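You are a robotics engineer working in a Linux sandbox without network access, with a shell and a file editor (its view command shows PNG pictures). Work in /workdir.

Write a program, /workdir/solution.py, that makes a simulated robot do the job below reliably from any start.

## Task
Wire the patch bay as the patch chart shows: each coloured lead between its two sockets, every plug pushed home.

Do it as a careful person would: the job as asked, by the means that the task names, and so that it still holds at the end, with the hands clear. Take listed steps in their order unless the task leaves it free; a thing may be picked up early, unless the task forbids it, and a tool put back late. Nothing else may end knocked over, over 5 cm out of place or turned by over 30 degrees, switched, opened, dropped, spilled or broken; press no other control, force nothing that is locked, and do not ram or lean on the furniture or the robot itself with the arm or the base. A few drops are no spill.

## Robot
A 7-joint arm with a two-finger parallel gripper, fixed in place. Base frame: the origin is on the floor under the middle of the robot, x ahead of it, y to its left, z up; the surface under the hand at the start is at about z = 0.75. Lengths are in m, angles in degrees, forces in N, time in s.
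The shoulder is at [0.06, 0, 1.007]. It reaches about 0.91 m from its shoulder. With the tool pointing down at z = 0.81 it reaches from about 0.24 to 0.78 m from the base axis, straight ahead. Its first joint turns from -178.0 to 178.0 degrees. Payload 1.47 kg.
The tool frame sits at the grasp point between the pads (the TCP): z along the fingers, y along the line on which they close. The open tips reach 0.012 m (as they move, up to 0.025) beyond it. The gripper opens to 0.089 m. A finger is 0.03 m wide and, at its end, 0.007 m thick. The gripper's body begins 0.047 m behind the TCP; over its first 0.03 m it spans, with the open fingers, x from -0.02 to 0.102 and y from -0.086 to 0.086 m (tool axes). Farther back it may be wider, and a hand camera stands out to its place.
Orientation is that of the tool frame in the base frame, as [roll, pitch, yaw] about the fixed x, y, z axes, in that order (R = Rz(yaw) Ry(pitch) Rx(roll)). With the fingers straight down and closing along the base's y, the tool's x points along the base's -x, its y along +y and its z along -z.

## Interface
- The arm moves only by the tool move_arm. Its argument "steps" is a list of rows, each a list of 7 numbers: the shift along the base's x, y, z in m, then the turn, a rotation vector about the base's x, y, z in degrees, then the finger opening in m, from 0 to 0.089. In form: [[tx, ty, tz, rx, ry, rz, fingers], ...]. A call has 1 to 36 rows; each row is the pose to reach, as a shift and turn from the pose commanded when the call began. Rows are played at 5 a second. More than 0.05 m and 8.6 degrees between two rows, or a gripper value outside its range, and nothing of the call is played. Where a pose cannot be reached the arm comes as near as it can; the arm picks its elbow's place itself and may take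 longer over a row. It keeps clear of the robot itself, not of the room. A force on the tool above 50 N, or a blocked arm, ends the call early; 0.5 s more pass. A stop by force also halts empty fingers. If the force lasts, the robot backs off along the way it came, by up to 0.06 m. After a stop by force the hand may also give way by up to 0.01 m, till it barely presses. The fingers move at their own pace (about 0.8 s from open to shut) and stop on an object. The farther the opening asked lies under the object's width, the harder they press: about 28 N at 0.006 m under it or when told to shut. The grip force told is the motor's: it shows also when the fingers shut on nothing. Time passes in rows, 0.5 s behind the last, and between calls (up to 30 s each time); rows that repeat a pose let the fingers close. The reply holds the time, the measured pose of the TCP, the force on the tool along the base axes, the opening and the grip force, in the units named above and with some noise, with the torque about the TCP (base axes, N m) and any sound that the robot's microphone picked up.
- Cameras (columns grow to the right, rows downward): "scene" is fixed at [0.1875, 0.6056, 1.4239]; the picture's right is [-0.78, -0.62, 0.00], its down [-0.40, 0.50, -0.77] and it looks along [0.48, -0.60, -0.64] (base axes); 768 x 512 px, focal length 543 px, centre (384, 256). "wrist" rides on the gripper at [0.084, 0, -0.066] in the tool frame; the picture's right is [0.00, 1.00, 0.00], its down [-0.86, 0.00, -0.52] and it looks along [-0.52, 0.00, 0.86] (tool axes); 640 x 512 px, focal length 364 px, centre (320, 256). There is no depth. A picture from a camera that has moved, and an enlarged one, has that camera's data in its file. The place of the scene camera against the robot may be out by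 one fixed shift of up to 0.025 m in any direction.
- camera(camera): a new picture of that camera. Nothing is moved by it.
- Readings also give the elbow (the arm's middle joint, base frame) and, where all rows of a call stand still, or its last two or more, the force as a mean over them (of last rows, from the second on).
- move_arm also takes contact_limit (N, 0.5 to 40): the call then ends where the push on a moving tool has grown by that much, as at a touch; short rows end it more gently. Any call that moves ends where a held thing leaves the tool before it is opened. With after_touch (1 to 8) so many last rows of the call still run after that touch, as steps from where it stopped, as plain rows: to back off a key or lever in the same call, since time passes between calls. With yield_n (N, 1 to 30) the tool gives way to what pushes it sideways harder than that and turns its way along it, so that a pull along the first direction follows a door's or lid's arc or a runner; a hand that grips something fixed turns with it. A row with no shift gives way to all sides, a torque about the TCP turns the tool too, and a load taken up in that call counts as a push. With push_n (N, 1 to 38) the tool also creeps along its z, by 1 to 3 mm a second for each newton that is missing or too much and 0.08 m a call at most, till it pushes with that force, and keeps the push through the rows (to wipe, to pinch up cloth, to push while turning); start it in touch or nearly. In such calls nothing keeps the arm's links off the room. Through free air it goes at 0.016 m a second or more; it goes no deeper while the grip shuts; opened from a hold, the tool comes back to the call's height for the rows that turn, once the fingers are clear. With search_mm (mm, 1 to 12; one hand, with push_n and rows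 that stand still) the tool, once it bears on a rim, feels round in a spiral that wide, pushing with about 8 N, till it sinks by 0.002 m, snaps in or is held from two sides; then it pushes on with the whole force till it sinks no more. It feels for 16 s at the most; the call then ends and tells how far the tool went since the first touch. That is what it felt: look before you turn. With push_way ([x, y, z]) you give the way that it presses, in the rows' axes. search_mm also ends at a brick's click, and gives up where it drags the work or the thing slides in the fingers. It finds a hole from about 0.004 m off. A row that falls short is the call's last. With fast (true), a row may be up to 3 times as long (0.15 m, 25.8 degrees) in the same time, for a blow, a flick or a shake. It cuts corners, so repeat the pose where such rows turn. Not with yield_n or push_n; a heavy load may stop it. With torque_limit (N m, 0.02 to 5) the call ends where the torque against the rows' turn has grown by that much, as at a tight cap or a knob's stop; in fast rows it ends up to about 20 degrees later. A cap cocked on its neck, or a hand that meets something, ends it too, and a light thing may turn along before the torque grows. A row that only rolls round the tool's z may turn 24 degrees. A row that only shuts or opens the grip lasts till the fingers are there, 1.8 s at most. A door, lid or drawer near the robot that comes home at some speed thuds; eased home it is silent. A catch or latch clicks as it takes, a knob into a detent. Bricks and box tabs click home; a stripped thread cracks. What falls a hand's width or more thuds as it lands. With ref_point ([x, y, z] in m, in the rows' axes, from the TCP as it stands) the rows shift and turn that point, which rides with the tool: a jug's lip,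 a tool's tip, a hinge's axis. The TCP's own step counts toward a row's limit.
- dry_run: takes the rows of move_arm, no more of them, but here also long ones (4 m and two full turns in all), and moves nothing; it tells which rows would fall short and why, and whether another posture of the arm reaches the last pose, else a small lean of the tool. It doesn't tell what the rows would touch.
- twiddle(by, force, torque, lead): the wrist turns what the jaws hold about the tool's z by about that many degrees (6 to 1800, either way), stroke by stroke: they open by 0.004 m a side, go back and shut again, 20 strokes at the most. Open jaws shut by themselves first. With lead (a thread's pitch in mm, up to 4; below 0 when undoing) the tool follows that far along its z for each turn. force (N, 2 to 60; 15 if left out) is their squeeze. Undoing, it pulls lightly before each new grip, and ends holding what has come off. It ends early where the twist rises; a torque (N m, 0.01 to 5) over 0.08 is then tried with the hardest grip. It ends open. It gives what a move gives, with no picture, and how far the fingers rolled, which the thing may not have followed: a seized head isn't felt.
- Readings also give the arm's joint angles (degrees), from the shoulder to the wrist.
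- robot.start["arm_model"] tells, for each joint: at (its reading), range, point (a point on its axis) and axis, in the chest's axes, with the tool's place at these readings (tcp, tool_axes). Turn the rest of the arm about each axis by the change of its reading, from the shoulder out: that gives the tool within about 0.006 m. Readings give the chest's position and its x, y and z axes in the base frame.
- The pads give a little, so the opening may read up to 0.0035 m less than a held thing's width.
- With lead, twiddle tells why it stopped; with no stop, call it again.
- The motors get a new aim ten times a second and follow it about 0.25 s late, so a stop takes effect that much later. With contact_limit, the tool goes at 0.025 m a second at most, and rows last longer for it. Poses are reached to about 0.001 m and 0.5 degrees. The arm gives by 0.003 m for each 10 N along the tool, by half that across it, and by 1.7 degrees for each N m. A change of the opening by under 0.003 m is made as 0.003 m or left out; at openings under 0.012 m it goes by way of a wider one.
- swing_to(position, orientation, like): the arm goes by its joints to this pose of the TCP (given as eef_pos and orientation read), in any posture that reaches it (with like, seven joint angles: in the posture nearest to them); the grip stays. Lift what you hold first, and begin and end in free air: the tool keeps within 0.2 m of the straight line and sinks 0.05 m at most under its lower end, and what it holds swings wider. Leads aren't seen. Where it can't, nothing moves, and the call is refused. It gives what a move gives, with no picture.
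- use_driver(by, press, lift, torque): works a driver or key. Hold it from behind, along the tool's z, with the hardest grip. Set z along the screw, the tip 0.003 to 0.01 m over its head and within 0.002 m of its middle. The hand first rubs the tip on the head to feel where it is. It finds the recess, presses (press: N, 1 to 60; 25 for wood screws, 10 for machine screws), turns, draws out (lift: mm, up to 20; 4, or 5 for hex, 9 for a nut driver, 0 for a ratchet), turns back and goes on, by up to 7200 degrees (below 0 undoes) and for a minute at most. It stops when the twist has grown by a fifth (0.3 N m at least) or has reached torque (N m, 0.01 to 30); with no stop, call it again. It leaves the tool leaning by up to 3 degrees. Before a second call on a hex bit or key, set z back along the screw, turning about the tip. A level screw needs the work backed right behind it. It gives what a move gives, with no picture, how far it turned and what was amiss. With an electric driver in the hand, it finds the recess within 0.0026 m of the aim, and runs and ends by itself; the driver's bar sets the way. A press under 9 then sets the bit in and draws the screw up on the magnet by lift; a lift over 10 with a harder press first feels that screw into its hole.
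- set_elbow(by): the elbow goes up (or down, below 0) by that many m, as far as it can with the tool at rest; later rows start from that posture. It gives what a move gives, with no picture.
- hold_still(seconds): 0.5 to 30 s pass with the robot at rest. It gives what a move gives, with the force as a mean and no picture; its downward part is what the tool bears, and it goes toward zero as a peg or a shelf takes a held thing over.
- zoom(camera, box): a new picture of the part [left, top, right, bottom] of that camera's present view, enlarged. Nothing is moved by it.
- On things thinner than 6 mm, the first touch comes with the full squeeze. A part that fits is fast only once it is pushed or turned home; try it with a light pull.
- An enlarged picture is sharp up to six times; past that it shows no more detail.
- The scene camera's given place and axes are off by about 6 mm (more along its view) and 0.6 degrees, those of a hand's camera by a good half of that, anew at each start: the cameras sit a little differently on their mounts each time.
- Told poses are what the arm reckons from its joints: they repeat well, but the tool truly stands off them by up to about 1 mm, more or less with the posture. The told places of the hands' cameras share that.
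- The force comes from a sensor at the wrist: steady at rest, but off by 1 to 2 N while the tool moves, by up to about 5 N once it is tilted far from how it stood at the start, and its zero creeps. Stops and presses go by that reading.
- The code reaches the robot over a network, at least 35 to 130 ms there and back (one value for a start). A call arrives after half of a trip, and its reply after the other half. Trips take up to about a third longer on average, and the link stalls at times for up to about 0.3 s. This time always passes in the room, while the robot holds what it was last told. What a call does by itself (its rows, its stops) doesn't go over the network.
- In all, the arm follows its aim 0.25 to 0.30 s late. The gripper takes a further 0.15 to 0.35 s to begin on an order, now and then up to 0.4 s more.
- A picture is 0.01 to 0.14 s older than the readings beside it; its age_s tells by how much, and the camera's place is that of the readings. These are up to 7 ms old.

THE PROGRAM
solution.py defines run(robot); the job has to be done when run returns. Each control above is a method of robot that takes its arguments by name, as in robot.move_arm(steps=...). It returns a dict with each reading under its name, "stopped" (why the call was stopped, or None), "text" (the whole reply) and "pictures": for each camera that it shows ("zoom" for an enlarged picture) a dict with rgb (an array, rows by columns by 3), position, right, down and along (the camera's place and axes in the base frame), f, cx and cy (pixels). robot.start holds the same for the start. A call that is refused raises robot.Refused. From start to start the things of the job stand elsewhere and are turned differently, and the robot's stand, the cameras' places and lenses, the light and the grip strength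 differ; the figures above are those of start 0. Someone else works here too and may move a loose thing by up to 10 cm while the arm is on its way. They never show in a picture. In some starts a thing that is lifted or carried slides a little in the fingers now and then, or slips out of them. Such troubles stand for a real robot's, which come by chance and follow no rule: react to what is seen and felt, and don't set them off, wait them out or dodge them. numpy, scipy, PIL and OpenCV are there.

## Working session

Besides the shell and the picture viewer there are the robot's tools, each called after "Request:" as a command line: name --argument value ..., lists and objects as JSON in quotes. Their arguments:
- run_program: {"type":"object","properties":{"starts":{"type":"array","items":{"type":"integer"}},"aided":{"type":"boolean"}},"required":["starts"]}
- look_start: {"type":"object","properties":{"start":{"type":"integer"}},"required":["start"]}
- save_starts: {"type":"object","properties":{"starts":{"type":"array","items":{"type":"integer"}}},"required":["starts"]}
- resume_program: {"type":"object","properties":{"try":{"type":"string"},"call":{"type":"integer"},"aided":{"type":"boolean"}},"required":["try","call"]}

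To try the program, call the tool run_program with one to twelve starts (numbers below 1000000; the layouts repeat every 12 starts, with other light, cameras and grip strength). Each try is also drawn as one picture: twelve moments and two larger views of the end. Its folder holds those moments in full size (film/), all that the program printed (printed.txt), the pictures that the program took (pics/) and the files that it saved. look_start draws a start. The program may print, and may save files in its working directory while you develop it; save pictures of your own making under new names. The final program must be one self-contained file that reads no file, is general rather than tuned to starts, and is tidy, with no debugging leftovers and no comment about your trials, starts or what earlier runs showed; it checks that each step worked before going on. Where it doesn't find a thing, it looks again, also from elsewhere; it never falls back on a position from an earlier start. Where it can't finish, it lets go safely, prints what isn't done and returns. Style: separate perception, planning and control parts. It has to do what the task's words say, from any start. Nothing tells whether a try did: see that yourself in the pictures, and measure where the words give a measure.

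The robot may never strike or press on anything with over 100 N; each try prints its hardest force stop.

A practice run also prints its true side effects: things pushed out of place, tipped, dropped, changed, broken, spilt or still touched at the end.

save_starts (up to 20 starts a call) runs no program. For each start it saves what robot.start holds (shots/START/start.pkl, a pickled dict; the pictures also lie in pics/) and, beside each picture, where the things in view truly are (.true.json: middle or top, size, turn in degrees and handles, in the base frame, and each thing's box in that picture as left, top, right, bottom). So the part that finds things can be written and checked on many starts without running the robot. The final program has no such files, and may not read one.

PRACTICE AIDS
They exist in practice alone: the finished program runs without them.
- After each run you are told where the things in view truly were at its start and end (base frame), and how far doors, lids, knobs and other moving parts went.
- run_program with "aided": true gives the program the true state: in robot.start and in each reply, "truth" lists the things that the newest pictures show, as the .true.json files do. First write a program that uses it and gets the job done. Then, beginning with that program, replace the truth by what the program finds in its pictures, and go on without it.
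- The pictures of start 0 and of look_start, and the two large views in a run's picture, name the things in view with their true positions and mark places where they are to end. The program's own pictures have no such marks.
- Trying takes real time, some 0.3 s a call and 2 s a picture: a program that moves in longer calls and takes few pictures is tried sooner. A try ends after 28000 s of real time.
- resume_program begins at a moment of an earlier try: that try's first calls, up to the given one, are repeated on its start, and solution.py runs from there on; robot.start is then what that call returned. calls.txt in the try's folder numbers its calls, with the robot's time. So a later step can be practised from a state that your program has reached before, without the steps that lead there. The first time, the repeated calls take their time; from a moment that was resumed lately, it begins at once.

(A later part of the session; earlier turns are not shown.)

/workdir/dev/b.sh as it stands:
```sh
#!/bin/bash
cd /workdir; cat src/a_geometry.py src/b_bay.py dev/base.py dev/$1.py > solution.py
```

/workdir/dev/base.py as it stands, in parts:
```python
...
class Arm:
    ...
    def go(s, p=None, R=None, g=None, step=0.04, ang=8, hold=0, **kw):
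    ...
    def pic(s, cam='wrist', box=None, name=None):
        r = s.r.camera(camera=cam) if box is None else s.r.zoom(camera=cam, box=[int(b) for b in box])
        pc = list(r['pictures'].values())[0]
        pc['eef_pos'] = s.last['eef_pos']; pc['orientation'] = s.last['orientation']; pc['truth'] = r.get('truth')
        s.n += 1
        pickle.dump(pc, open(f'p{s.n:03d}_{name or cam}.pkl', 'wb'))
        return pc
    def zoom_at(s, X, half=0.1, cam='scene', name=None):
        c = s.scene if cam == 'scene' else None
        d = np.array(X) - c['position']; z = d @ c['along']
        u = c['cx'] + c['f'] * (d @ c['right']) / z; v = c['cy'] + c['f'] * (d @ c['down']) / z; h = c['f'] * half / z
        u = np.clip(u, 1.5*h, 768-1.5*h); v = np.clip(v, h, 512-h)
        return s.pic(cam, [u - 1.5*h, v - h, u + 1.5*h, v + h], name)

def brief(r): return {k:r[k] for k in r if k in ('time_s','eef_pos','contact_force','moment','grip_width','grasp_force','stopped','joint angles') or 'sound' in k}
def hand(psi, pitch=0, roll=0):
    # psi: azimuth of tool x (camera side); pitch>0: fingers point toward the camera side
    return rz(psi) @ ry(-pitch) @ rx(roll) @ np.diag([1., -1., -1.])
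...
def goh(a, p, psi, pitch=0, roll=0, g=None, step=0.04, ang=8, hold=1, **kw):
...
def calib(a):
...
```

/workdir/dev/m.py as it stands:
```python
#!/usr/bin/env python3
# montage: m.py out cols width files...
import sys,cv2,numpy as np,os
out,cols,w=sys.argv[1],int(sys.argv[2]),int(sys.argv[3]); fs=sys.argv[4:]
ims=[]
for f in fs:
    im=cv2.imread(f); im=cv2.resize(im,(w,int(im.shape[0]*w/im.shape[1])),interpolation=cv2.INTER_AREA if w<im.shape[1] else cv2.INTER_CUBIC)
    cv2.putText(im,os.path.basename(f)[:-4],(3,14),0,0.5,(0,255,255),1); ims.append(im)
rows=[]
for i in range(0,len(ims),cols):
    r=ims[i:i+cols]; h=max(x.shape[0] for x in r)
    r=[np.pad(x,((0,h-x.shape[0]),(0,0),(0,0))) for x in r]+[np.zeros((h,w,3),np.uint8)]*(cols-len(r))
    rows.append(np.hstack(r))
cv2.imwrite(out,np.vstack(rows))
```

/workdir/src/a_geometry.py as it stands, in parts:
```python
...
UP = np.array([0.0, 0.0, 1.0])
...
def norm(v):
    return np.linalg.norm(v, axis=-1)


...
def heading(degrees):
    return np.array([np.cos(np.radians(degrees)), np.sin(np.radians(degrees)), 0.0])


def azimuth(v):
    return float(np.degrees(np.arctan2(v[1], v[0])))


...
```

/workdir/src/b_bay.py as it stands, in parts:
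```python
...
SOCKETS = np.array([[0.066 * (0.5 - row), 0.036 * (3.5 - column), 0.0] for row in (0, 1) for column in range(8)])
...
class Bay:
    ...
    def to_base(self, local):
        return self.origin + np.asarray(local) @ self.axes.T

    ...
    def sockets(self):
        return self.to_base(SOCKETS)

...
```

Request:
run_program --starts '[3,9,11]' --aided true

```text
start 3: the program ran to its end; ended at 65 s after 43 calls; force stops 0; side effects: none; picture: runs/007_start3/film.png
truly, at the start (base frame, m): green patch lead middle [0.539, 0.253, 0.756]; green plug middle [0.452, 0.337, 0.757], turned -123.0 degrees; green plug middle [0.424, 0.297, 0.757], turned -122.0 degrees; white patch lead middle [0.514, 0.224, 0.755]; white plug middle [0.398, 0.183, 0.757], turned -58.0 degrees; white plug middle [0.422, 0.144, 0.757], turned -61.0 degrees; red patch lead middle [0.707, 0.158, 0.753]; red plug middle [0.589, 0.189, 0.757], turned -94.0 degrees; red plug middle [0.586, 0.144, 0.757], turned -94.0 degrees; blue patch lead middle [0.535, -0.198, 0.753]; blue plug middle [0.426, -0.143, 0.757], turned -106.0 degrees; blue plug middle [0.414, -0.188, 0.757], turned -106.0 degrees; yellow patch lead middle [0.743, -0.328, 0.753]; yellow plug middle [0.622, -0.337, 0.757], turned -75.0 degrees; yellow plug middle [0.634, -0.382, 0.757], turned -75.0 degrees; purple patch lead middle [0.633, -0.527, 0.753]
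truly, at the end (base frame, m): green patch lead middle [0.539, 0.253, 0.756]; green plug middle [0.452, 0.337, 0.757], turned -123.0 degrees; green plug middle [0.424, 0.297, 0.757], turned -122.0 degrees; white patch lead middle [0.514, 0.224, 0.755]; white plug middle [0.398, 0.183, 0.757], turned -58.0 degrees; white plug middle [0.422, 0.144, 0.757], turned -61.0 degrees; red patch lead middle [0.707, 0.158, 0.753]; red plug middle [0.589, 0.189, 0.757], turned -94.0 degrees; red plug middle [0.586, 0.144, 0.757], turned -94.0 degrees; blue patch lead middle [0.434, -0.139, 0.76]; blue plug middle [0.299, -0.155, 0.757], turned -85.0 degrees; blue plug middle [0.386, -0.174, 0.757], turned -123.0 degrees; yellow patch lead middle [0.743, -0.328, 0.753]; yellow plug middle [0.622, -0.337, 0.757], turned -75.0 degrees; yellow plug middle [0.634, -0.382, 0.757], turned -75.0 degrees; purple patch lead middle [0.633, -0.527, 0.753]
-0.07, -0.01, -0.03], 0.014, None, [])
15 ([0.4479, -0.1488, 0.8012], [-1.1, 0.4, 0.4], [-0.01, -0.01, -0.01], 0.014, None, [])
30 ([0.4622, -0.1534, 0.8194], [0.9, -0.1, -1.3], [-0.02, -0.02, 0.0], 0.014, None, [])
45 ([0.48, -0.1585, 0.8332], [2.3, -0.4, -3.5], [-0.03, -0.02, 0.0], 0.014, None, [])
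60 ([0.5001, -0.1646, 0.8412], [2.7, -0.2, -5.7], [-0.04, 0.02, 0.02], 0.014, None, [])
72 ([0.5181, -0.1692, 0.8445], [1.6, 0.4, -8.5], [-0.09, -0.09, 0.05], 0.014, None, [])
0 ([0.5146, -0.1685, 0.8644], [2.6, -0.5, -10.6], [-0.08, -0.07, 0.04], 0.014, None, [])
1 ([0.511, -0.1674, 0.8837], [2.4, -0.2, -11.4], [-0.15, -0.12, 0.07], 0.014, None, [])
2 ([0.5074, -0.1665, 0.9036], [2.2, -0.2, -10.4], [-0.15, -0.1, 0.07], 0.014, None, [])
3 ([0.5038, -0.1654, 0.9237], [2.3, -0.4, -10.9], [-0.14, -0.12, 0.07], 0.014, None, [])
4 ([0.4999, -0.1641, 0.9431], [2.3, -0.2, -12.5], [-0.13, -0.13, 0.06], 0.014, None, [])
5 ([0.4956, -0.1626, 0.9627], [1.3, 0.4, -12.1], [-0.15, -0.12, 0.08], 0.014, None, [])
6 ([0.492, -0.1619, 0.9833], [1.4, 0.6, -9.9], [-0.11, -0.06, 0.08], 0.014, None, [])
7 ([0.4881, -0.1604, 1.0021], [1.7, 0.4, -11.2], [-0.13, -0.06, 0.07], 0.014, None, [])
8 ([0.4849, -0.1593, 1.0228], [1.3, 0.7, -10.2], [-0.15, -0.09, 0.09], 0.014, None, [])
9 ([0.4806, -0.1587, 1.0416], [1.5, 0.4, -10.4], [-0.12, -0.09, 0.06], 0.014, None, [])
10 ([0.4775, -0.1573, 1.0605], [1.8, 0.3, -11.9], [-0.13, -0.11, 0.07], 0.014, None, [])
11 ([0.4726, -0.1558, 1.0822], [0.7, 0.6, -3.8], [-0.08, 0.01, 0.06], 0.014, None, [])
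12 ([0.4697, -0.1549, 1.1003], [1.2, 0.3, -9.5], [-0.12, -0.09, 0.07], 0.014, None, [])
13 ([0.4643, -0.1532, 1.1192], [0.4, 0.8, -0.9], [-0.06, 0.09, 0.07], 0.014, None, [])
14 ([0.4599, -0.1525, 1.1383], [0.5, 0.8, -1.1], [-0.07, 0.11, 0.07], 0.014, None, [])
STOP time_s: 53.5; eef_pos: [0.4593, -0.1521, 1.1392]; orientation: [180.0, 41.9, -16.0]; contact_force: [0.4, 0.7, -0.7]; moment: [-0.07, 0.07, 0.06]; grip_width: 0.014; grasp_force: 28.0; joint angles: [-22.4, 45.7, 13.3, 22.8, -11.6, 153.9, -1.9]; elbow: [0.2912, -0.082, 1.1752]; out of reach, approached as far as the arm can: row 1 (row 1: the arm is stretched; short by 0.004 m and 0.0 degrees); joints allow a turn about the tool's z of: [190.0, -170.0]; chest position: [0.0001, 0.0, 1.007]; chest axes: [[1.0, 0.0, 0.0], [0.0, 1.0, 0.0], [0.0, 0.0, 1.0]]
15 ([0.4593, -0.1521, 1.1392], [0.4, 0.7, -0.7], [-0.07, 0.07, 0.06], 0.014, None, [])
BAY  [0.5924, -0.0516, 0.8053] [0.0, -0.1, -10.46]

start 9: the program ran to its end; ended at 63 s after 43 calls; force stops 0; side effects: none; picture: runs/007_start9/film.png
truly, at the start (base frame, m): green patch lead middle [0.7, 0.326, 0.753]; green plug middle [0.58, 0.303, 0.757], turned -68.0 degrees; green plug middle [0.598, 0.26, 0.757], turned -68.0 degrees; white patch lead middle [0.648, 0.157, 0.753]; white plug middle [0.536, 0.207, 0.757], turned -103.0 degrees; white plug middle [0.526, 0.162, 0.757], turned -103.0 degrees; red patch lead middle [0.541, -0.031, 0.753]; red plug middle [0.452, 0.052, 0.757], turned -122.0 degrees; red plug middle [0.427, 0.014, 0.757], turned -122.0 degrees; blue patch lead middle [0.523, -0.304, 0.754]; blue plug middle [0.452, -0.245, 0.757], turned -67.0 degrees; blue plug middle [0.47, -0.287, 0.757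], turned -67.0 degrees; yellow patch lead middle [0.553, -0.436, 0.753]; yellow plug middle [0.441, -0.387, 0.757], turned -103.0 degrees; yellow plug middle [0.431, -0.432, 0.757], turned -103.0 degrees; purple patch lead middle [0.604, -0.516, 0.753]
truly, at the end (base frame, m): green patch lead middle [0.7, 0.326, 0.753]; green plug middle [0.58, 0.303, 0.757], turned -68.0 degrees; green plug middle [0.598, 0.26, 0.757], turned -68.0 degrees; white patch lead middle [0.648, 0.157, 0.753]; white plug middle [0.536, 0.207, 0.757], turned -103.0 degrees; white plug middle [0.526, 0.162, 0.757], turned -103.0 degrees; red patch lead middle [0.462, -0.094, 0.757]; red plug middle [0.474, -0.02, 0.758], turned -130.0 degrees; red plug middle [0.368, 0.027, 0.757], turned -157.0 degrees; blue patch lead middle [0.523, -0.304, 0.754]; blue plug middle [0.452, -0.245, 0.757], turned -67.0 degrees; blue plug middle [0.47, -0.287, 0.757], turned -66.0 degrees; yellow patch lead middle [0.553, -0.436, 0.753]; yellow plug middle [0.441, -0.387, 0.757], turned -103.0 degrees; yellow plug middle [0.431, -0.432, 0.757], turned -103.0 degrees; purple patch lead middle [0.604, -0.516, 0.753]
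 -11.3], [-0.07, -0.19, -0.04], 0.0139, None, [])
9 ([0.4932, -0.0273, 1.0756], [0.3, 0.1, -1.1], [-0.04, -0.04, 0.01], 0.0139, None, [])
10 ([0.4907, -0.0247, 1.0911], [1.6, -0.8, -10.3], [-0.07, -0.19, -0.06], 0.0139, None, [])
11 ([0.4862, -0.0223, 1.1097], [-0.1, -0.4, -0.8], [0.08, 0.01, -0.04], 0.0139, None, [])
12 ([0.4833, -0.0205, 1.1297], [-0.1, -0.2, -0.5], [0.04, 0.01, -0.03], 0.0139, None, [])
13 ([0.4796, -0.0186, 1.1489], [0.0, -0.3, -0.4], [0.03, 0.01, -0.03], 0.0139, None, [])
14 ([0.4761, -0.0163, 1.1688], [-0.1, -0.1, -0.5], [0.02, 0.01, -0.02], 0.0139, None, [])
STOP time_s: 53.8; eef_pos: [0.4726, -0.0143, 1.1843]; orientation: [-179.8, 41.9, -31.9]; contact_force: [-0.2, -0.3, -0.3]; moment: [0.03, -0.02, -0.04]; grip_width: 0.0139; grasp_force: 27.8; joint angles: [-175.6, -46.3, 106.6, 26.8, 68.6, 162.8, 18.0]; elbow: [0.2851, -0.0329, 1.1991]; out of reach, approached as far as the arm can: row 4 (row 4: joint 1 at its end (1 is at the shoulder); short by 0.004 m and 0.0 degrees); joints allow a turn about the tool's z of: [130.0, -170.0]; chest position: [-0.0001, 0.0001, 1.007]; chest axes: [[1.0, 0.0, 0.0], [0.0, 1.0, 0.0], [0.0, 0.0, 1.0]]
15 ([0.4726, -0.0143, 1.1843], [-0.2, -0.3, -0.3], [0.03, -0.02, -0.04], 0.0139, None, [])
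STOP time_s: 56.4; eef_pos: [0.3763, -0.0138, 0.8822]; orientation: [-179.9, -19.6, -32.1]; contact_force: [-0.3, 0.1, -0.2]; moment: [-0.01, -0.03, 0.01]; grip_width: 0.0139; grasp_force: 28.0; joint angles: [-68.5, -99.7, 69.1, 161.7, 79.3, 87.1, -17.9]; elbow: [-0.001, 0.29, 0.976]; out of reach, approached as far as the arm can: row 9 (row 9: the arm would meet the robot's body; short by 0.017 m and 3.0 degrees); joints allow a turn about the tool's z of: [190.0, -80.0]; chest position: [-0.0002, 0.0001, 1.007]; chest axes: [[1.0, 0.0, 0.0], [0.0, 1.0, 0.0], [0.0, 0.0, 1.0]]
STOP time_s: 57.2; eef_pos: [0.3765, -0.0142, 0.8819]; orientation: [-179.9, -19.6, -32.2]; contact_force: [-0.3, -0.2, -0.3]; moment: [0.03, -0.03, 0.02]; grip_width: 0.0139; grasp_force: 28.1; joint angles: [-68.6, -99.6, 69.2, 161.6, 79.3, 87.1, -17.9]; elbow: [-0.001, 0.29, 0.976]; out of reach, approached as far as the arm can: row 1 (row 1: the arm would meet the robot's body; short by 0.034 m and 3.0 degrees); joints allow a turn about the tool's z of: [190.0, -80.0]; chest position: [-0.0001, 0.0001, 1.007]; chest axes: [[1.0, 0.0, 0.0], [0.0, 1.0, 0.0], [0.0, 0.0, 1.0]]
BAY  [0.6126, -0.1654, 0.805] [-0.15, 0.02, 0.62]

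start 11: the program ran to its end; ended at 63 s after 43 calls; force stops 0; side effects: none; picture: runs/007_start11/film.png
truly, at the start (base frame, m): green patch lead middle [0.571, 0.238, 0.753]; green plug middle [0.475, 0.314, 0.757], turned -117.0 degrees; green plug middle [0.454, 0.273, 0.757], turned -117.0 degrees; white patch lead middle [0.734, 0.271, 0.753]; white plug middle [0.629, 0.333, 0.757], turned -110.0 degrees; white plug middle [0.614, 0.29, 0.757], turned -110.0 degrees; red patch lead middle [0.599, 0.084, 0.753]; red plug middle [0.488, 0.136, 0.757], turned -104.0 degrees; red plug middle [0.477, 0.091, 0.757], turned -104.0 degrees; blue patch lead middle [0.822, -0.175, 0.753]; blue plug middle [0.708, -0.217, 0.757], turned -59.0 degrees; blue plug middle [0.732, -0.257, 0.757], turned -59.0 degrees; yellow patch lead middle [0.671, -0.219, 0.753]; yellow plug middle [0.549, -0.224, 0.757], turned -77.0 degrees; yellow plug middle [0.559, -0.269, 0.757], turned -77.0 degrees; purple patch lead middle [0.604, -0.346, 0.753]
truly, at the end (base frame, m): green patch lead middle [0.571, 0.238, 0.753]; green plug middle [0.475, 0.314, 0.757], turned -117.0 degrees; green plug middle [0.454, 0.273, 0.757], turned -118.0 degrees; white patch lead middle [0.734, 0.271, 0.753]; white plug middle [0.629, 0.333, 0.757], turned -110.0 degrees; white plug middle [0.614, 0.29, 0.757], turned -110.0 degrees; red patch lead middle [0.46, 0.091, 0.775]; red plug middle [0.509, 0.223, 0.759], turned -23.0 degrees; red plug middle [0.348, 0.082, 0.757], turned -108.0 degrees; blue patch lead middle [0.822, -0.175, 0.753]; blue plug middle [0.708, -0.217, 0.757], turned -59.0 degrees; blue plug middle [0.732, -0.257, 0.757], turned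 -59.0 degrees; yellow patch lead middle [0.671, -0.219, 0.753]; yellow plug middle [0.549, -0.224, 0.757], turned -77.0 degrees; yellow plug middle [0.559, -0.269, 0.757], turned -77.0 degrees; purple patch lead middle [0.604, -0.346, 0.753]
th: 0.014; grasp_force: 28.0; joint angles: [5.6, 53.5, -22.6, 19.2, 34.7, 148.8, 22.6]; elbow: [0.325, 0.006, 1.1419]; out of reach, approached as far as the arm can: row 2 (row 2: the arm is stretched; short by 0.006 m and 0.0 degrees); joints allow a turn about the tool's z of: [160.0, -210.0]; chest position: [-0.0001, -0.0, 1.007]; chest axes: [[1.0, 0.0, 0.0], [0.0, 1.0, 0.0], [0.0, 0.0, 1.0]]
12 ([0.525, 0.0763, 1.0903], [0.1, 0.0, -0.9], [0.0, 0.02, 0.0], 0.014, None, [])
STOP time_s: 50.1; eef_pos: [0.5216, 0.0756, 1.0993]; orientation: [-179.9, 41.8, -14.3]; contact_force: [0.1, -0.6, -0.3]; moment: [0.05, -0.02, -0.04]; grip_width: 0.014; grasp_force: 27.6; joint angles: [-1.3, 49.1, 9.9, 25.4, 12.6, 144.5, 30.0]; elbow: [0.3152, 0.0029, 1.1602]; out of reach, approached as far as the arm can: row 3 (row 3: the arm is stretched; short by 0.007 m and 0.0 degrees); joints allow a turn about the tool's z of: [150.0, -220.0]; chest position: [-0.0001, -0.0, 1.007]; chest axes: [[1.0, 0.0001, 0.0], [-0.0001, 1.0, 0.0001], [0.0, -0.0001, 1.0]]
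13 ([0.5216, 0.0756, 1.0993], [0.1, -0.6, -0.3], [0.05, -0.02, -0.04], 0.014, None, [])
STOP time_s: 51.4; eef_pos: [0.5176, 0.0762, 1.1076]; orientation: [-179.8, 41.8, -14.3]; contact_force: [0.0, 0.1, -0.6]; moment: [-0.01, 0.0, 0.01]; grip_width: 0.014; grasp_force: 27.9; joint angles: [-2.4, 50.1, 15.6, 22.5, 9.8, 146.4, 32.6]; elbow: [0.3179, 0.0029, 1.1561]; out of reach, approached as far as the arm can: row 3 (row 3: the arm is stretched; short by 0.006 m and 0.0 degrees); joints allow a turn about the tool's z of: [150.0, -220.0]; chest position: [-0.0001, -0.0, 1.007]; chest axes: [[1.0, 0.0, 0.0], [0.0, 1.0, 0.0], [0.0, 0.0, 1.0]]
14 ([0.5176, 0.0762, 1.1076], [0.0, 0.1, -0.6], [-0.01, 0.0, 0.01], 0.014, None, [])
STOP time_s: 52.4; eef_pos: [0.5153, 0.0771, 1.1117]; orientation: [-179.9, 41.8, -14.3]; contact_force: [0.1, 0.3, -0.5]; moment: [-0.04, 0.01, 0.01]; grip_width: 0.014; grasp_force: 27.9; joint angles: [-2.4, 49.6, 15.9, 22.7, 9.9, 146.6, 32.9]; elbow: [0.316, 0.0041, 1.158]; out of reach, approached as far as the arm can: row 2 (row 2: the arm is stretched; short by 0.006 m and 0.0 degrees); joints allow a turn about the tool's z of: [150.0, -220.0]; chest position: [-0.0001, -0.0, 1.007]; chest axes: [[1.0, 0.0, 0.0], [0.0, 1.0, 0.0], [0.0, 0.0, 1.0]]
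15 ([0.5153, 0.0771, 1.1117], [0.1, 0.3, -0.5], [-0.04, 0.01, 0.01], 0.014, None, [])
BAY  [0.6533, 0.0081, 0.8046] [-0.31, -0.01, -1.9]
```

```bash
cd /workdir; cat >> dev/base.py <<'EOF'
CORNER=np.array([-0.015,0,0.025])
def true_plugs(a,colour,pc=None):
    tr=(pc or a.pic())['truth']; out=[]
    for t in tr:
        if t['name']==colour+' plug':
            ti=np.radians(t.get('tilt',0)); d=heading(t['yaw']+90)*np.sin(ti)+UP*np.cos(ti); out.append((np.array(t['centre'])-0.008*d,-d)); print('TRUE',t['centre'],t['yaw'],t.get('tilt'),t['foot_top_z'])
    return out   # barrel front centre, tip direction
def fb(r): return (r['eef_pos'],r['contact_force'],r['moment'],r['grip_width'],r['stopped'] and 'STOPPED',[l for l in r['text'].split('\n')[9:] if not l.startswith(('chest','joints allow','elbow'))])
EOF
cat > dev/e7.py <<'EOF'
def run(robot):
    a = Arm(robot); a.scene = robot.start['pictures']['scene']
    b=calib(a)
    F,t=min(true_plugs(a,'white',robot.start),key=lambda p:p[0][1])
    psi=azimuth(-t); c=F-0.017*t; c[2]=0.776
    goh(a,c+[0,0,0.06],psi,g=0.03); a.go(c,step=0.01); a.go(g=0,hold=2); a.go(c+[0,0,0.03])
    S=b.sockets[5]; by=azimuth(b.axes[:,0])
    st=b.to_base([-0.17,SOCKETS[5][1],0]); st[2]=0.80
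    goh(a,[0.40,0.15,0.80],20,step=0.02); goh(a,st+[0,-0.1,0],90+by,step=0.02); a.zoom_at(st,0.2)
    goh(a,st+[0,-0.1,-0.023],90+by); a.go(g=0.03,hold=2); a.go(a.p+[0,0,0.1])
    F,t=min(true_plugs(a,'white'),key=lambda p:norm(p[0]-a.p))
    psi=azimuth(t); R=hand(psi,45); p=F-0.026*t-0.006*UP-R@CORNER; held=R.T@(F-p)
    goh(a,p+[0,0,0.08],psi,45); a.go(p-0.02*R[:,2]); print(fb(a.go(p,step=0.005))); print(fb(a.go(g=0,hold=2))); a.pic()
    a.go(p+[0,0,0.1],step=0.02); a.zoom_at(st,0.2)
    R=hand(by-90,-45); P=lambda X:X-R@held
    print(brief(goh(a,P(st+[0,0,0.1]),by-90,-45,step=0.02))); a.zoom_at(st,0.2)
    print(brief(goh(a,P(S+[0,0,0.06]),by-90,-45,step=0.02))); a.zoom_at(st,0.2)
    a.go(P(S+[0,0,0.035]),step=0.01,hold=2); a.pic(); a.pic(box=[220,150,420,310])
    for k in range(1,22): print(35-2*k,fb(a.go(P(S+[0,0,0.035-0.002*k]),hold=1)))
    a.pic()
    a.go(P(S)); a.go(g=0.026,hold=2); a.go(a.p-0.06*R[:,2],step=0.02); a.pic(); a.go(a.p+[0,-0.1,0.1]); a.pic(); true_plugs(a,'white',a.zoom_at(st+[0.1,0,0],0.15))
EOF
dev/b.sh e7
```

```text
(no output)
```

Request:
run_program --starts '[0]' --aided true

```text
start 0: the program ran to its end; ended at 85 s after 62 calls; force stops 0; side effects: none; picture: runs/008_start0/film.png
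truly, at the start (base frame, m): green patch lead middle [0.607, 0.322, 0.753]; green plug middle [0.488, 0.347, 0.757], turned -91.0 degrees; green plug middle [0.487, 0.301, 0.757], turned -91.0 degrees; white patch lead middle [0.589, 0.223, 0.753]; white plug middle [0.468, 0.245, 0.757], turned -89.0 degrees; white plug middle [0.469, 0.199, 0.757], turned -89.0 degrees; red patch lead middle [0.81, 0.153, 0.753]; red plug middle [0.695, 0.193, 0.757], turned -98.0 degrees; red plug middle [0.688, 0.148, 0.757], turned -98.0 degrees; blue patch lead middle [0.669, -0.28, 0.753]; blue plug middle [0.549, -0.256, 0.757], turned -90.0 degrees; blue plug middle [0.549, -0.302, 0.757], turned -90.0 degrees; yellow patch lead middle [0.711, -0.361, 0.754]; yellow plug middle [0.592, -0.334, 0.757], turned -92.0 degrees; yellow plug middle [0.591, -0.38, 0.757], turned -92.0 degrees; purple patch lead middle [0.589, -0.38, 0.753]
truly, at the end (base frame, m): green patch lead middle [0.607, 0.322, 0.753]; green plug middle [0.488, 0.347, 0.757], turned -91.0 degrees; green plug middle [0.487, 0.301, 0.757], turned -91.0 degrees; white patch lead middle [0.592, 0.021, 0.828]; white plug middle [0.476, -0.004, 0.767], turned -97.0 degrees; white plug middle [0.633, -0.094, 0.812], turned -133.0 degrees; red patch lead middle [0.81, 0.153, 0.753]; red plug middle [0.695, 0.193, 0.757], turned -98.0 degrees; red plug middle [0.688, 0.148, 0.757], turned -98.0 degrees; blue patch lead middle [0.669, -0.28, 0.753]; blue plug middle [0.549, -0.256, 0.757], turned -90.0 degrees; blue plug middle [0.549, -0.302, 0.757], turned -90.0 degrees; yellow patch lead middle [0.711, -0.361, 0.754]; yellow plug middle [0.592, -0.334, 0.757], turned -92.0 degrees; yellow plug middle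 [0.591, -0.38, 0.757], turned -92.0 degrees; purple patch lead middle [0.589, -0.38, 0.753]
, 49.7]}
33 ([0.6492, -0.1348, 0.8719], [-0.3, 0.0, 0.6], [-0.09, 0.0, 0.0], 0.014, None, [])
31 ([0.6492, -0.1349, 0.8708], [-0.3, -0.1, 0.7], [-0.09, 0.0, 0.01], 0.014, None, [])
29 ([0.6494, -0.1348, 0.8686], [-0.4, -0.1, 0.6], [-0.08, -0.02, 0.0], 0.014, None, [])
27 ([0.6492, -0.135, 0.8667], [-0.2, 0.1, 0.5], [-0.09, 0.0, 0.02], 0.014, None, [])
25 ([0.6493, -0.1352, 0.8663], [-0.8, -0.1, 3.6], [-0.03, 0.03, 0.02], 0.014, None, [])
23 ([0.6494, -0.1353, 0.8662], [-2.0, 0.2, 5.8], [0.03, 0.07, 0.04], 0.014, None, [])
21 ([0.6492, -0.1353, 0.8662], [-1.9, -0.4, 8.7], [0.06, 0.06, 0.03], 0.014, None, [])
19 ([0.6497, -0.1353, 0.8662], [-2.7, -0.2, 11.8], [0.12, 0.12, 0.06], 0.014, None, [])
17 ([0.6501, -0.1353, 0.8661], [-3.0, -0.3, 14.4], [0.18, 0.13, 0.07], 0.014, None, [])
15 ([0.6507, -0.1352, 0.8656], [-3.6, 0.0, 17.3], [0.24, 0.19, 0.09], 0.014, None, [])
13 ([0.651, -0.1353, 0.8655], [-3.9, 0.2, 20.3], [0.33, 0.2, 0.1], 0.0145, None, [])
11 ([0.6516, -0.1339, 0.865], [-3.1, 1.2, 22.3], [0.41, 0.14, 0.06], 0.0145, None, [])
9 ([0.6521, -0.1335, 0.8647], [-3.3, 1.7, 24.5], [0.48, 0.14, 0.05], 0.0145, None, [])
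7 ([0.6524, -0.1334, 0.863], [-3.3, 2.1, 24.8], [0.48, 0.15, 0.07], 0.0145, None, [])
5 ([0.6519, -0.1328, 0.8611], [-4.0, 2.4, 25.5], [0.53, 0.18, 0.09], 0.014, None, [])
3 ([0.6522, -0.1334, 0.8586], [-4.6, 2.2, 25.1], [0.5, 0.21, 0.1], 0.014, None, [])
1 ([0.6516, -0.1329, 0.8556], [-4.2, 1.8, 23.6], [0.48, 0.15, 0.09], 0.014, None, [])
-1 ([0.6517, -0.1335, 0.8539], [-4.5, 2.2, 24.5], [0.51, 0.17, 0.1], 0.014, None, [])
-3 ([0.6518, -0.1332, 0.8522], [-4.8, 2.7, 24.7], [0.51, 0.19, 0.11], 0.014, None, [])
-5 ([0.6514, -0.1336, 0.8494], [-5.1, 2.6, 24.5], [0.47, 0.18, 0.1], 0.014, None, [])
-7 ([0.6518, -0.1331, 0.848], [-5.9, 2.7, 24.6], [0.46, 0.2, 0.12], 0.014, None, [])
STOP time_s: 84.3; eef_pos: [0.6443, -0.2441, 0.9505]; orientation: [180.0, 44.8, -95.9]; contact_force: [0.0, 0.2, 0.7]; moment: [-0.08, 0.02, 0.04]; grip_width: 0.0255; grasp_force: 0.0; joint angles: [-32.9, 66.9, -23.5, 24.8, 60.1, 115.0, 62.2]; elbow: [0.2911, -0.1741, 1.078]; out of reach, approached as far as the arm can: row 3 (row 3: the arm is stretched; short by 0.01 m and 0.0 degrees); joints allow a turn about the tool's z of: [110.0, -240.0]; chest position: [-0.0, 0.0002, 1.0071]; chest axes: [[1.0, -0.0001, 0.0], [0.0001, 1.0, 0.0], [0.0, 0.0, 1.0]]
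TRUE [0.476, -0.004, 0.767] -97.0 66 [0.743, 0.791]
TRUE [0.633, -0.094, 0.812] -133.0 90 [0.803, 0.821]
```

```bash
cd /workdir; head -10 runs/008_start0/printed.txt | cut -c1-250; dev/m.py tmp/a.png 3 520 $(ls runs/008_start0/pics/*.png | tail -n +7)
```

```text
CAL [-0.0011, 0.0014, -0.0127, 0.005, 0.0061, -0.0176] [0.6246, -0.0551, 0.8061] [-0.16, -0.24, -6.01] 0.21380451424914307 [16, 12, 11, 15]
TRUE [0.468, 0.245, 0.757] -89.0 90 [0.75, 0.764]
TRUE [0.469, 0.199, 0.757] -89.0 90 [0.75, 0.764]
TRUE [0.424, 0.154, 0.757] -160.0 90 [0.75, 0.764]
TRUE [0.447, -0.198, 0.757] -9.0 90 [0.75, 0.764]
([0.4507, -0.1736, 0.7789], [0.7, 0.8, 0.1], [-0.07, 0.05, -0.05], 0.0304, None, [])
([0.4507, -0.1735, 0.779], [0.6, 0.9, 0.1], [-0.09, 0.05, -0.05], 0.014, None, [])
{'stopped': None, 'time_s': 50.9, 'eef_pos': [0.4475, -0.1129, 0.9335], 'contact_force': [-0.2, -0.2, 0.4], 'moment': [-0.04, 0.0, 0.02], 'grip_width': 0.014, 'grasp_force': 27.7, 'joint angles': [2.0, 7.9, -40.7, 120.9, 41.4, 84.9, 40.7]}
{'stopped': None, 'time_s': 54.1, 'eef_pos': [0.649, -0.1338, 0.8992], 'contact_force': [-0.3, 0.1, 0.4], 'moment': [-0.07, -0.01, 0.01], 'grip_width': 0.014, 'grasp_force': 28.1, 'joint angles': [-9.2, 46.6, -30.6, 72.2, 59.4, 95.7, 49.7]}
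33 ([0.6492, -0.1348, 0.8719], [-0.3, 0.0, 0.6], [-0.09, 0.0, 0.0], 0.014, None, [])
```

View /workdir/tmp/a.png

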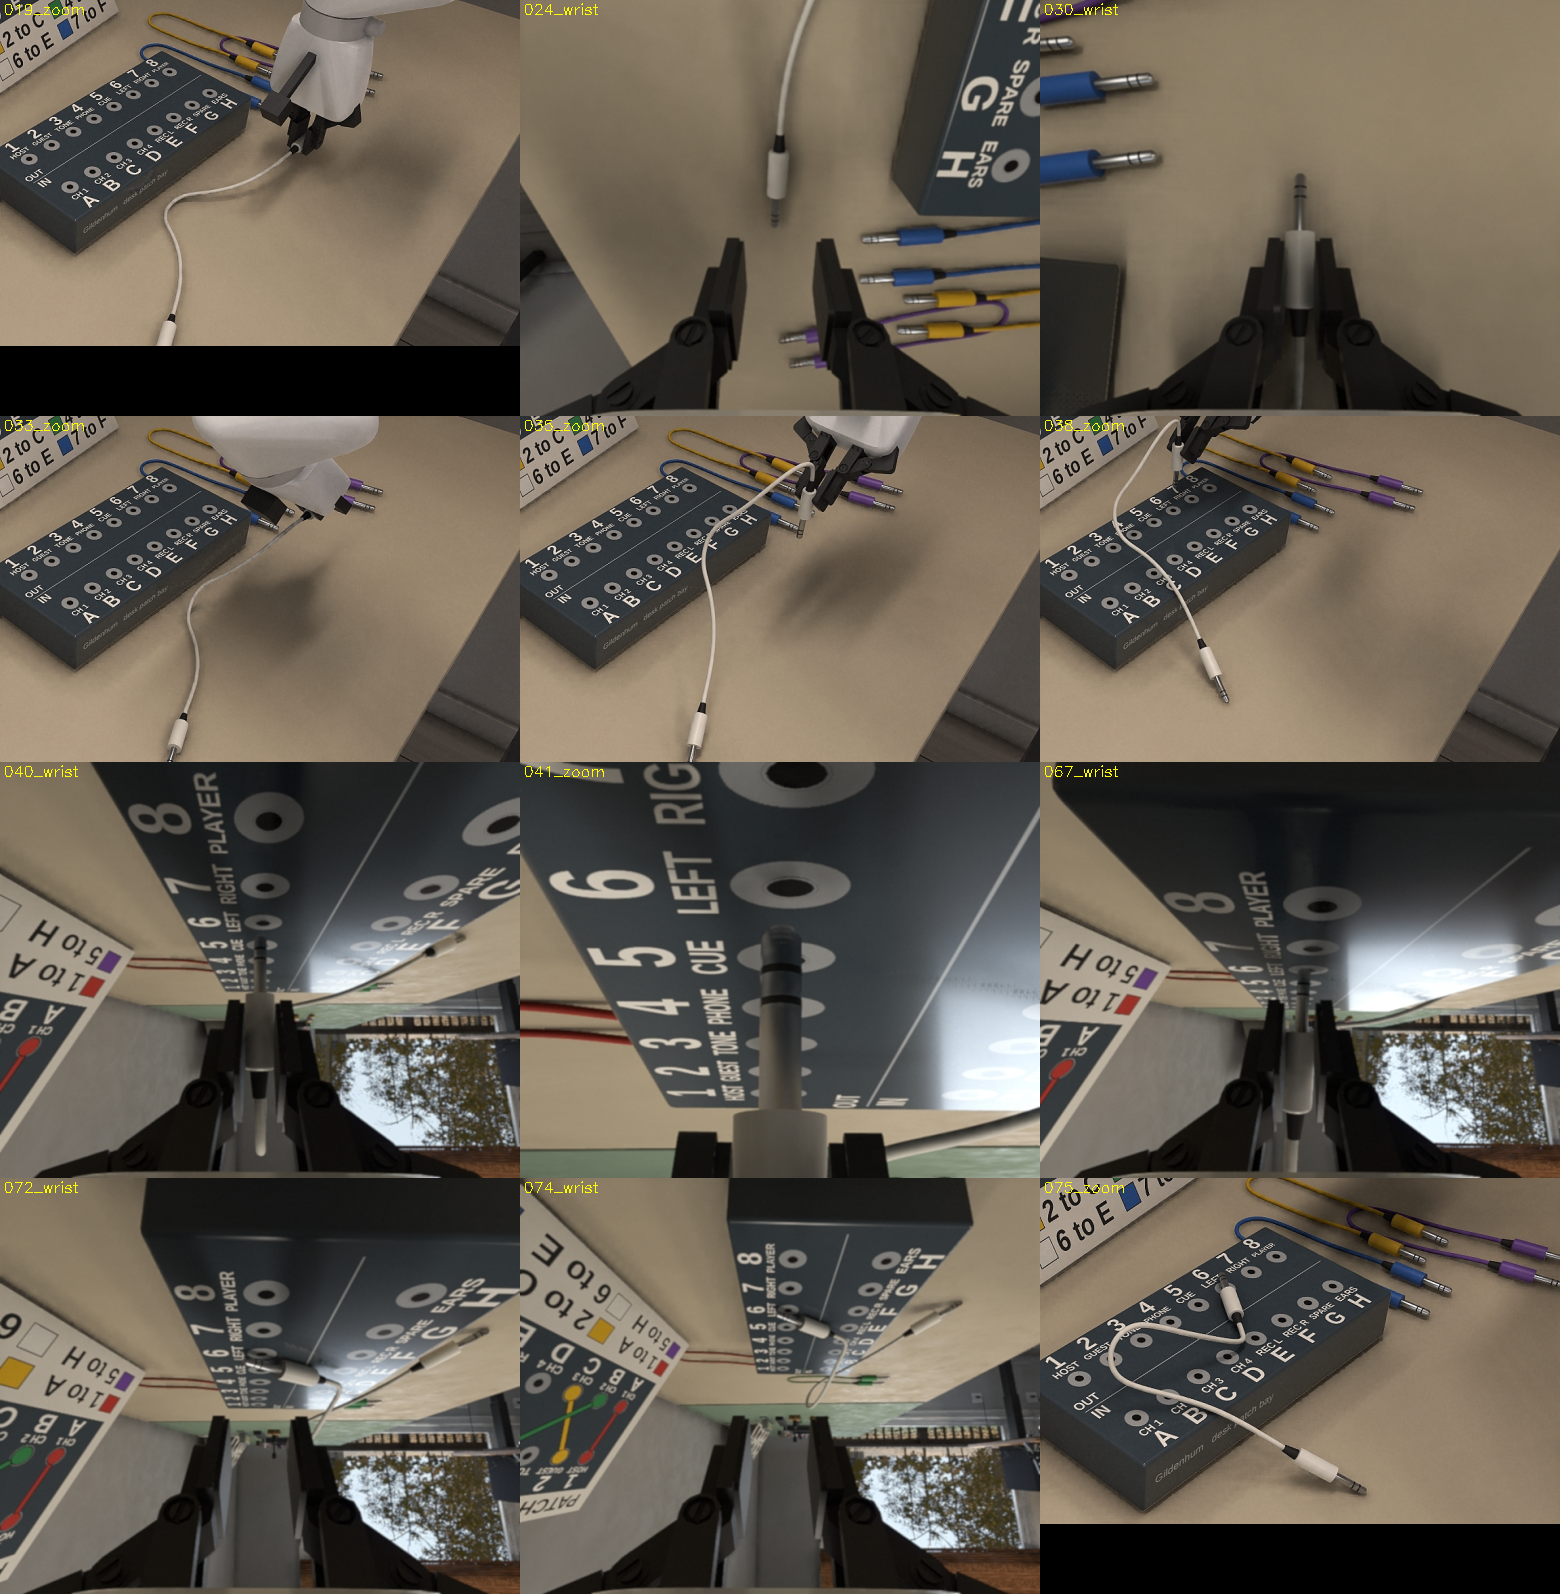

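```bash
cd /workdir; sed -n 28,38p runs/008_start0/calls.txt; cat > dev/e8.py <<'EOF'
def run(robot):
    a = Arm(robot); a.scene = robot.camera(camera='scene')['pictures']['scene']
    print(fb(a.last)); R=a.R
    p=a.p+[-0.0013,0,0]
    a.go(p,hold=2); a.pic(box=[220,150,420,310])
    for k in range(1,24):
        r=a.go(p-UP*0.002*k,hold=1); print(35-2*k,fb(r))
        if r['contact_force'][2]>(5 if k<7 else 20): break
    if k<7:
        a.go(p-UP*0.006)
        r=a.go(push_n=16,search_mm=4,push_way=[0,0,-1],hold=3); print(r['text'])
    a.pic();a.pic(box=[220,200,420,360])
    a.go(a.last['eef_pos']); print(fb(a.go(a.p+UP*0.003,hold=2))); a.go(a.p-UP*0.003)
    a.go(g=0.026,hold=2); a.go(a.p-0.06*R[:,2],step=0.02); a.pic(); a.go(a.p+[-0.05,-0.1,0.05]); a.pic(); true_plugs(a,'white',a.zoom_at([0.58,-0.05,0.83],0.15))
EOF
dev/b.sh e8
```

```text
28 51.0 s zoom
29 54.1 s move_arm
30 54.2 s zoom
31 55.9 s move_arm
32 56.0 s camera
33 56.1 s zoom
34 57.2 s move_arm
35 58.2 s move_arm
36 59.3 s move_arm
37 60.3 s move_arm
38 61.4 s move_arm
```

Request:
resume_program --try "008_start0" --call 31 --aided true

```text
start 0: the program ran to its end; ended at 87 s after 34 calls; force stops 0; side effects: none; picture: runs/009_start0/film.png
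truly, at the start (base frame, m): green patch lead middle [0.607, 0.322, 0.753]; green plug middle [0.488, 0.347, 0.757], turned -91.0 degrees; green plug middle [0.487, 0.301, 0.757], turned -91.0 degrees; white patch lead middle [0.589, 0.223, 0.753]; white plug middle [0.468, 0.245, 0.757], turned -89.0 degrees; white plug middle [0.469, 0.199, 0.757], turned -89.0 degrees; red patch lead middle [0.81, 0.153, 0.753]; red plug middle [0.695, 0.193, 0.757], turned -98.0 degrees; red plug middle [0.688, 0.148, 0.757], turned -98.0 degrees; blue patch lead middle [0.669, -0.28, 0.753]; blue plug middle [0.549, -0.256, 0.757], turned -90.0 degrees; blue plug middle [0.549, -0.302, 0.757], turned -90.0 degrees; yellow patch lead middle [0.711, -0.361, 0.754]; yellow plug middle [0.592, -0.334, 0.757], turned -92.0 degrees; yellow plug middle [0.591, -0.38, 0.757], turned -92.0 degrees; purple patch lead middle [0.589, -0.38, 0.753]
truly, at the end (base frame, m): green patch lead middle [0.607, 0.322, 0.753]; green plug middle [0.488, 0.347, 0.757], turned -91.0 degrees; green plug middle [0.487, 0.301, 0.757], turned -91.0 degrees; white patch lead middle [0.618, -0.013, 0.844]; white plug middle [0.476, 0.049, 0.766], turned -122.0 degrees; white plug middle [0.65, -0.112, 0.825], turned -6.0 degrees; red patch lead middle [0.81, 0.153, 0.753]; red plug middle [0.695, 0.193, 0.757], turned -98.0 degrees; red plug middle [0.688, 0.148, 0.757], turned -98.0 degrees; blue patch lead middle [0.669, -0.28, 0.753]; blue plug middle [0.549, -0.256, 0.757], turned -90.0 degrees; blue plug middle [0.549, -0.302, 0.757], turned -90.0 degrees; yellow patch lead middle [0.711, -0.361, 0.754]; yellow plug middle [0.592, -0.334, 0.757], turned -92.0 degrees; yellow plug middle [0.591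, -0.38, 0.757], turned -92.0 degrees; purple patch lead middle [0.589, -0.38, 0.753]
([0.6491, -0.1346, 0.874], [-0.4, 0.0, 0.6], [-0.09, -0.02, 0.0], 0.014, None, [])
33 ([0.648, -0.1343, 0.8721], [-0.4, 0.1, 0.6], [-0.09, -0.01, 0.01], 0.014, None, [])
31 ([0.6479, -0.1344, 0.8701], [-0.4, -0.1, 0.8], [-0.09, -0.01, 0.01], 0.014, None, [])
29 ([0.648, -0.1344, 0.8681], [-0.3, -0.1, 0.8], [-0.09, 0.0, 0.02], 0.014, None, [])
27 ([0.6479, -0.1346, 0.866], [-0.4, 0.0, 0.7], [-0.1, -0.02, 0.0], 0.014, None, [])
25 ([0.6482, -0.1342, 0.8652], [-0.6, 0.8, 2.7], [-0.04, -0.02, 0.0], 0.014, None, [])
23 ([0.6482, -0.1336, 0.8644], [0.2, 1.1, 4.7], [0.06, -0.06, 0.01], 0.014, None, [])
21 ([0.6483, -0.1339, 0.8643], [-1.9, 2.0, 8.2], [0.16, 0.06, 0.05], 0.014, None, [])
19 ([0.6475, -0.1346, 0.8582], [-0.5, 0.2, 0.6], [-0.09, -0.02, -0.01], 0.014, None, [])
17 ([0.6476, -0.1344, 0.8569], [-0.9, 0.2, 2.7], [-0.02, 0.02, 0.02], 0.014, None, [])
15 ([0.6474, -0.1344, 0.856], [-1.0, 0.3, 3.9], [0.02, 0.01, 0.02], 0.014, None, [])
13 ([0.6475, -0.1344, 0.8551], [-1.3, 0.4, 5.7], [0.08, 0.06, 0.06], 0.014, None, [])
11 ([0.6477, -0.1343, 0.854], [-2.1, 0.5, 7.9], [0.1, 0.09, 0.06], 0.014, None, [])
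9 ([0.6481, -0.134, 0.85], [-1.0, 0.8, 4.3], [-0.01, 0.02, 0.03], 0.014, None, [])
7 ([0.6484, -0.1339, 0.8487], [-2.9, 1.5, 6.2], [0.0, 0.08, 0.07], 0.014, None, [])
5 ([0.6484, -0.1339, 0.8487], [-3.0, 0.8, 8.9], [0.07, 0.11, 0.08], 0.014, None, [])
3 ([0.6485, -0.1339, 0.8485], [-3.8, 1.1, 12.0], [0.11, 0.13, 0.1], 0.014, None, [])
1 ([0.6483, -0.1339, 0.8478], [-3.5, 1.7, 13.8], [0.19, 0.08, 0.07], 0.014, None, [])
-1 ([0.6484, -0.134, 0.8473], [-4.5, 1.8, 16.2], [0.24, 0.09, 0.1], 0.014, None, [])
-3 ([0.6484, -0.1336, 0.8464], [-5.0, 2.2, 18.7], [0.28, 0.1, 0.12], 0.014, None, [])
-5 ([0.6486, -0.1335, 0.8456], [-5.7, 2.4, 20.3], [0.34, 0.09, 0.13], 0.014, None, [])
([0.6486, -0.1328, 0.8477], [-1.9, 1.8, -2.5], [-0.07, 0.05, 0.05], 0.014, None, [])
TRUE [0.476, 0.049, 0.766] -122.0 68 [0.745, 0.788]
TRUE [0.65, -0.112, 0.825] -6.0 1 [0.787, 0.863]
```

```bash
cd /workdir; ls runs/009_start0/pics/*.png; dev/m.py tmp/a.png 3 560 $(ls runs/009_start0/pics/*.png | tail -n 6)
```

```text
runs/009_start0/pics/041_scene.png
runs/009_start0/pics/043_zoom.png
runs/009_start0/pics/068_wrist.png
runs/009_start0/pics/069_zoom.png
runs/009_start0/pics/076_wrist.png
runs/009_start0/pics/078_wrist.png
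runs/009_start0/pics/079_zoom.png
```

View /workdir/tmp/a.png

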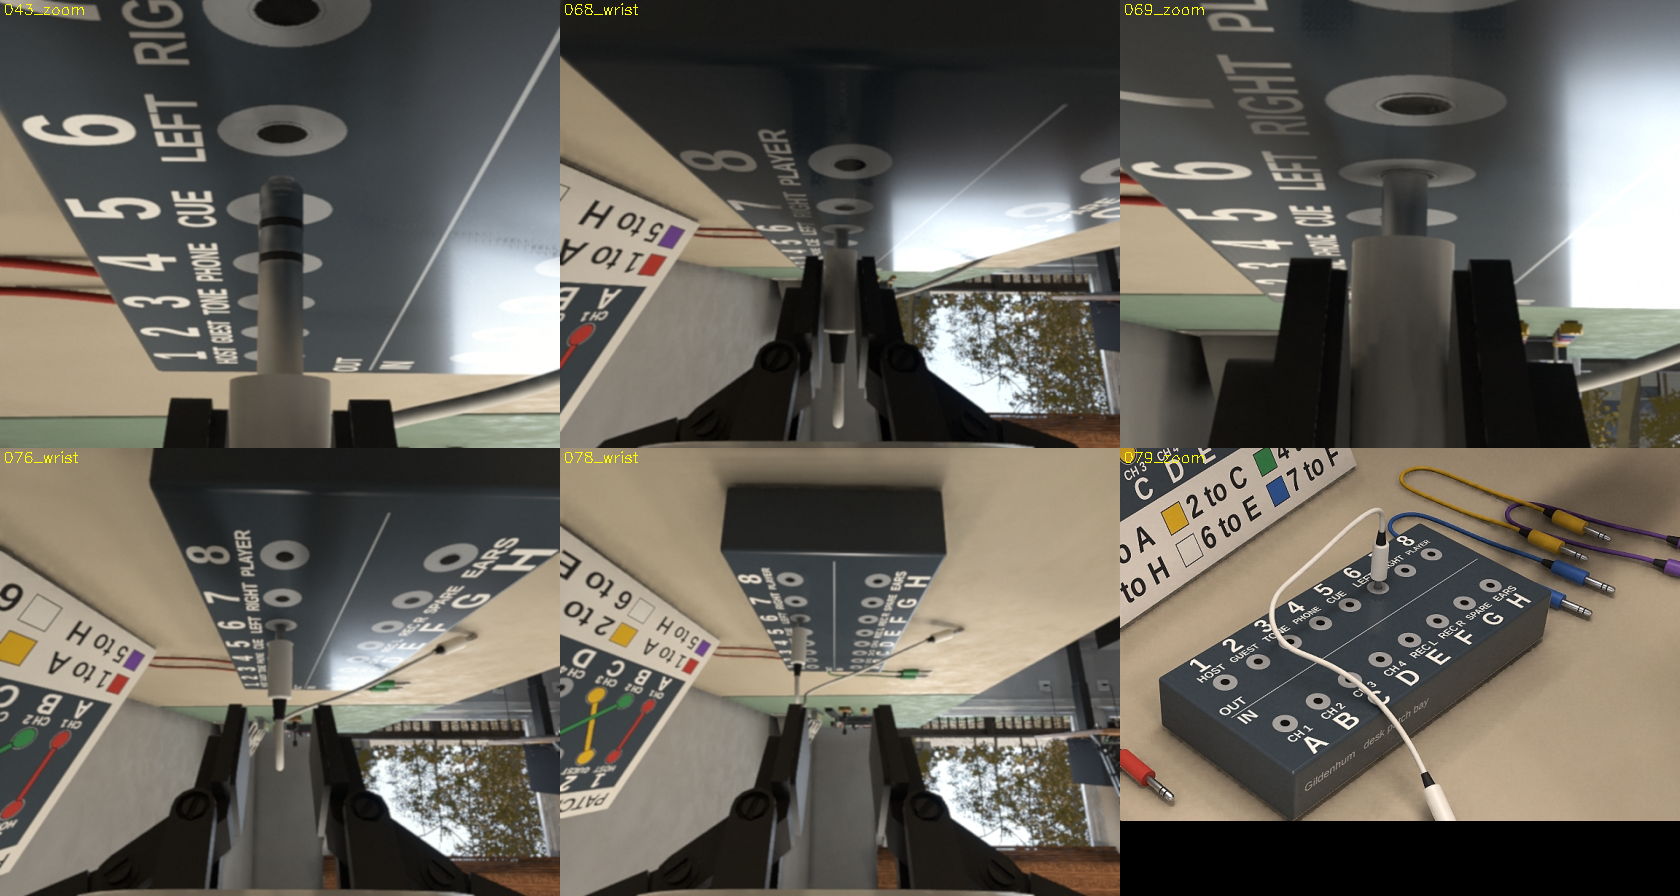

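```bash
cd /workdir; cat > dev/e8.py <<'EOF'
def run(robot):
    a = Arm(robot); a.scene = robot.camera(camera='scene')['pictures']['scene']
    R=a.R
    p=a.p+[-0.0016,0.0003,0]
    r=a.go(p,g=0.003,hold=3); print(r['grasp_force'])
    a.go(p-UP*0.005)
    r=a.go(push_n=14,search_mm=4,push_way=[0,0,-1],hold=3)
    a.pic(box=[220,200,420,360])
    r=a.go(push_n=22,push_way=[0,0,-1],yield_n=1,hold=10)
    a.pic(box=[220,200,420,360])
    r=a.go(push_n=30,push_way=[0,0,-1],yield_n=1,hold=10)
    a.pic(box=[220,200,420,360])
    for k in range(12): print(fb(a.go(a.p+UP*0.003,hold=1)))
    a.pic(box=[220,200,420,360])
EOF
dev/b.sh e8
```

```text
(no output)
```

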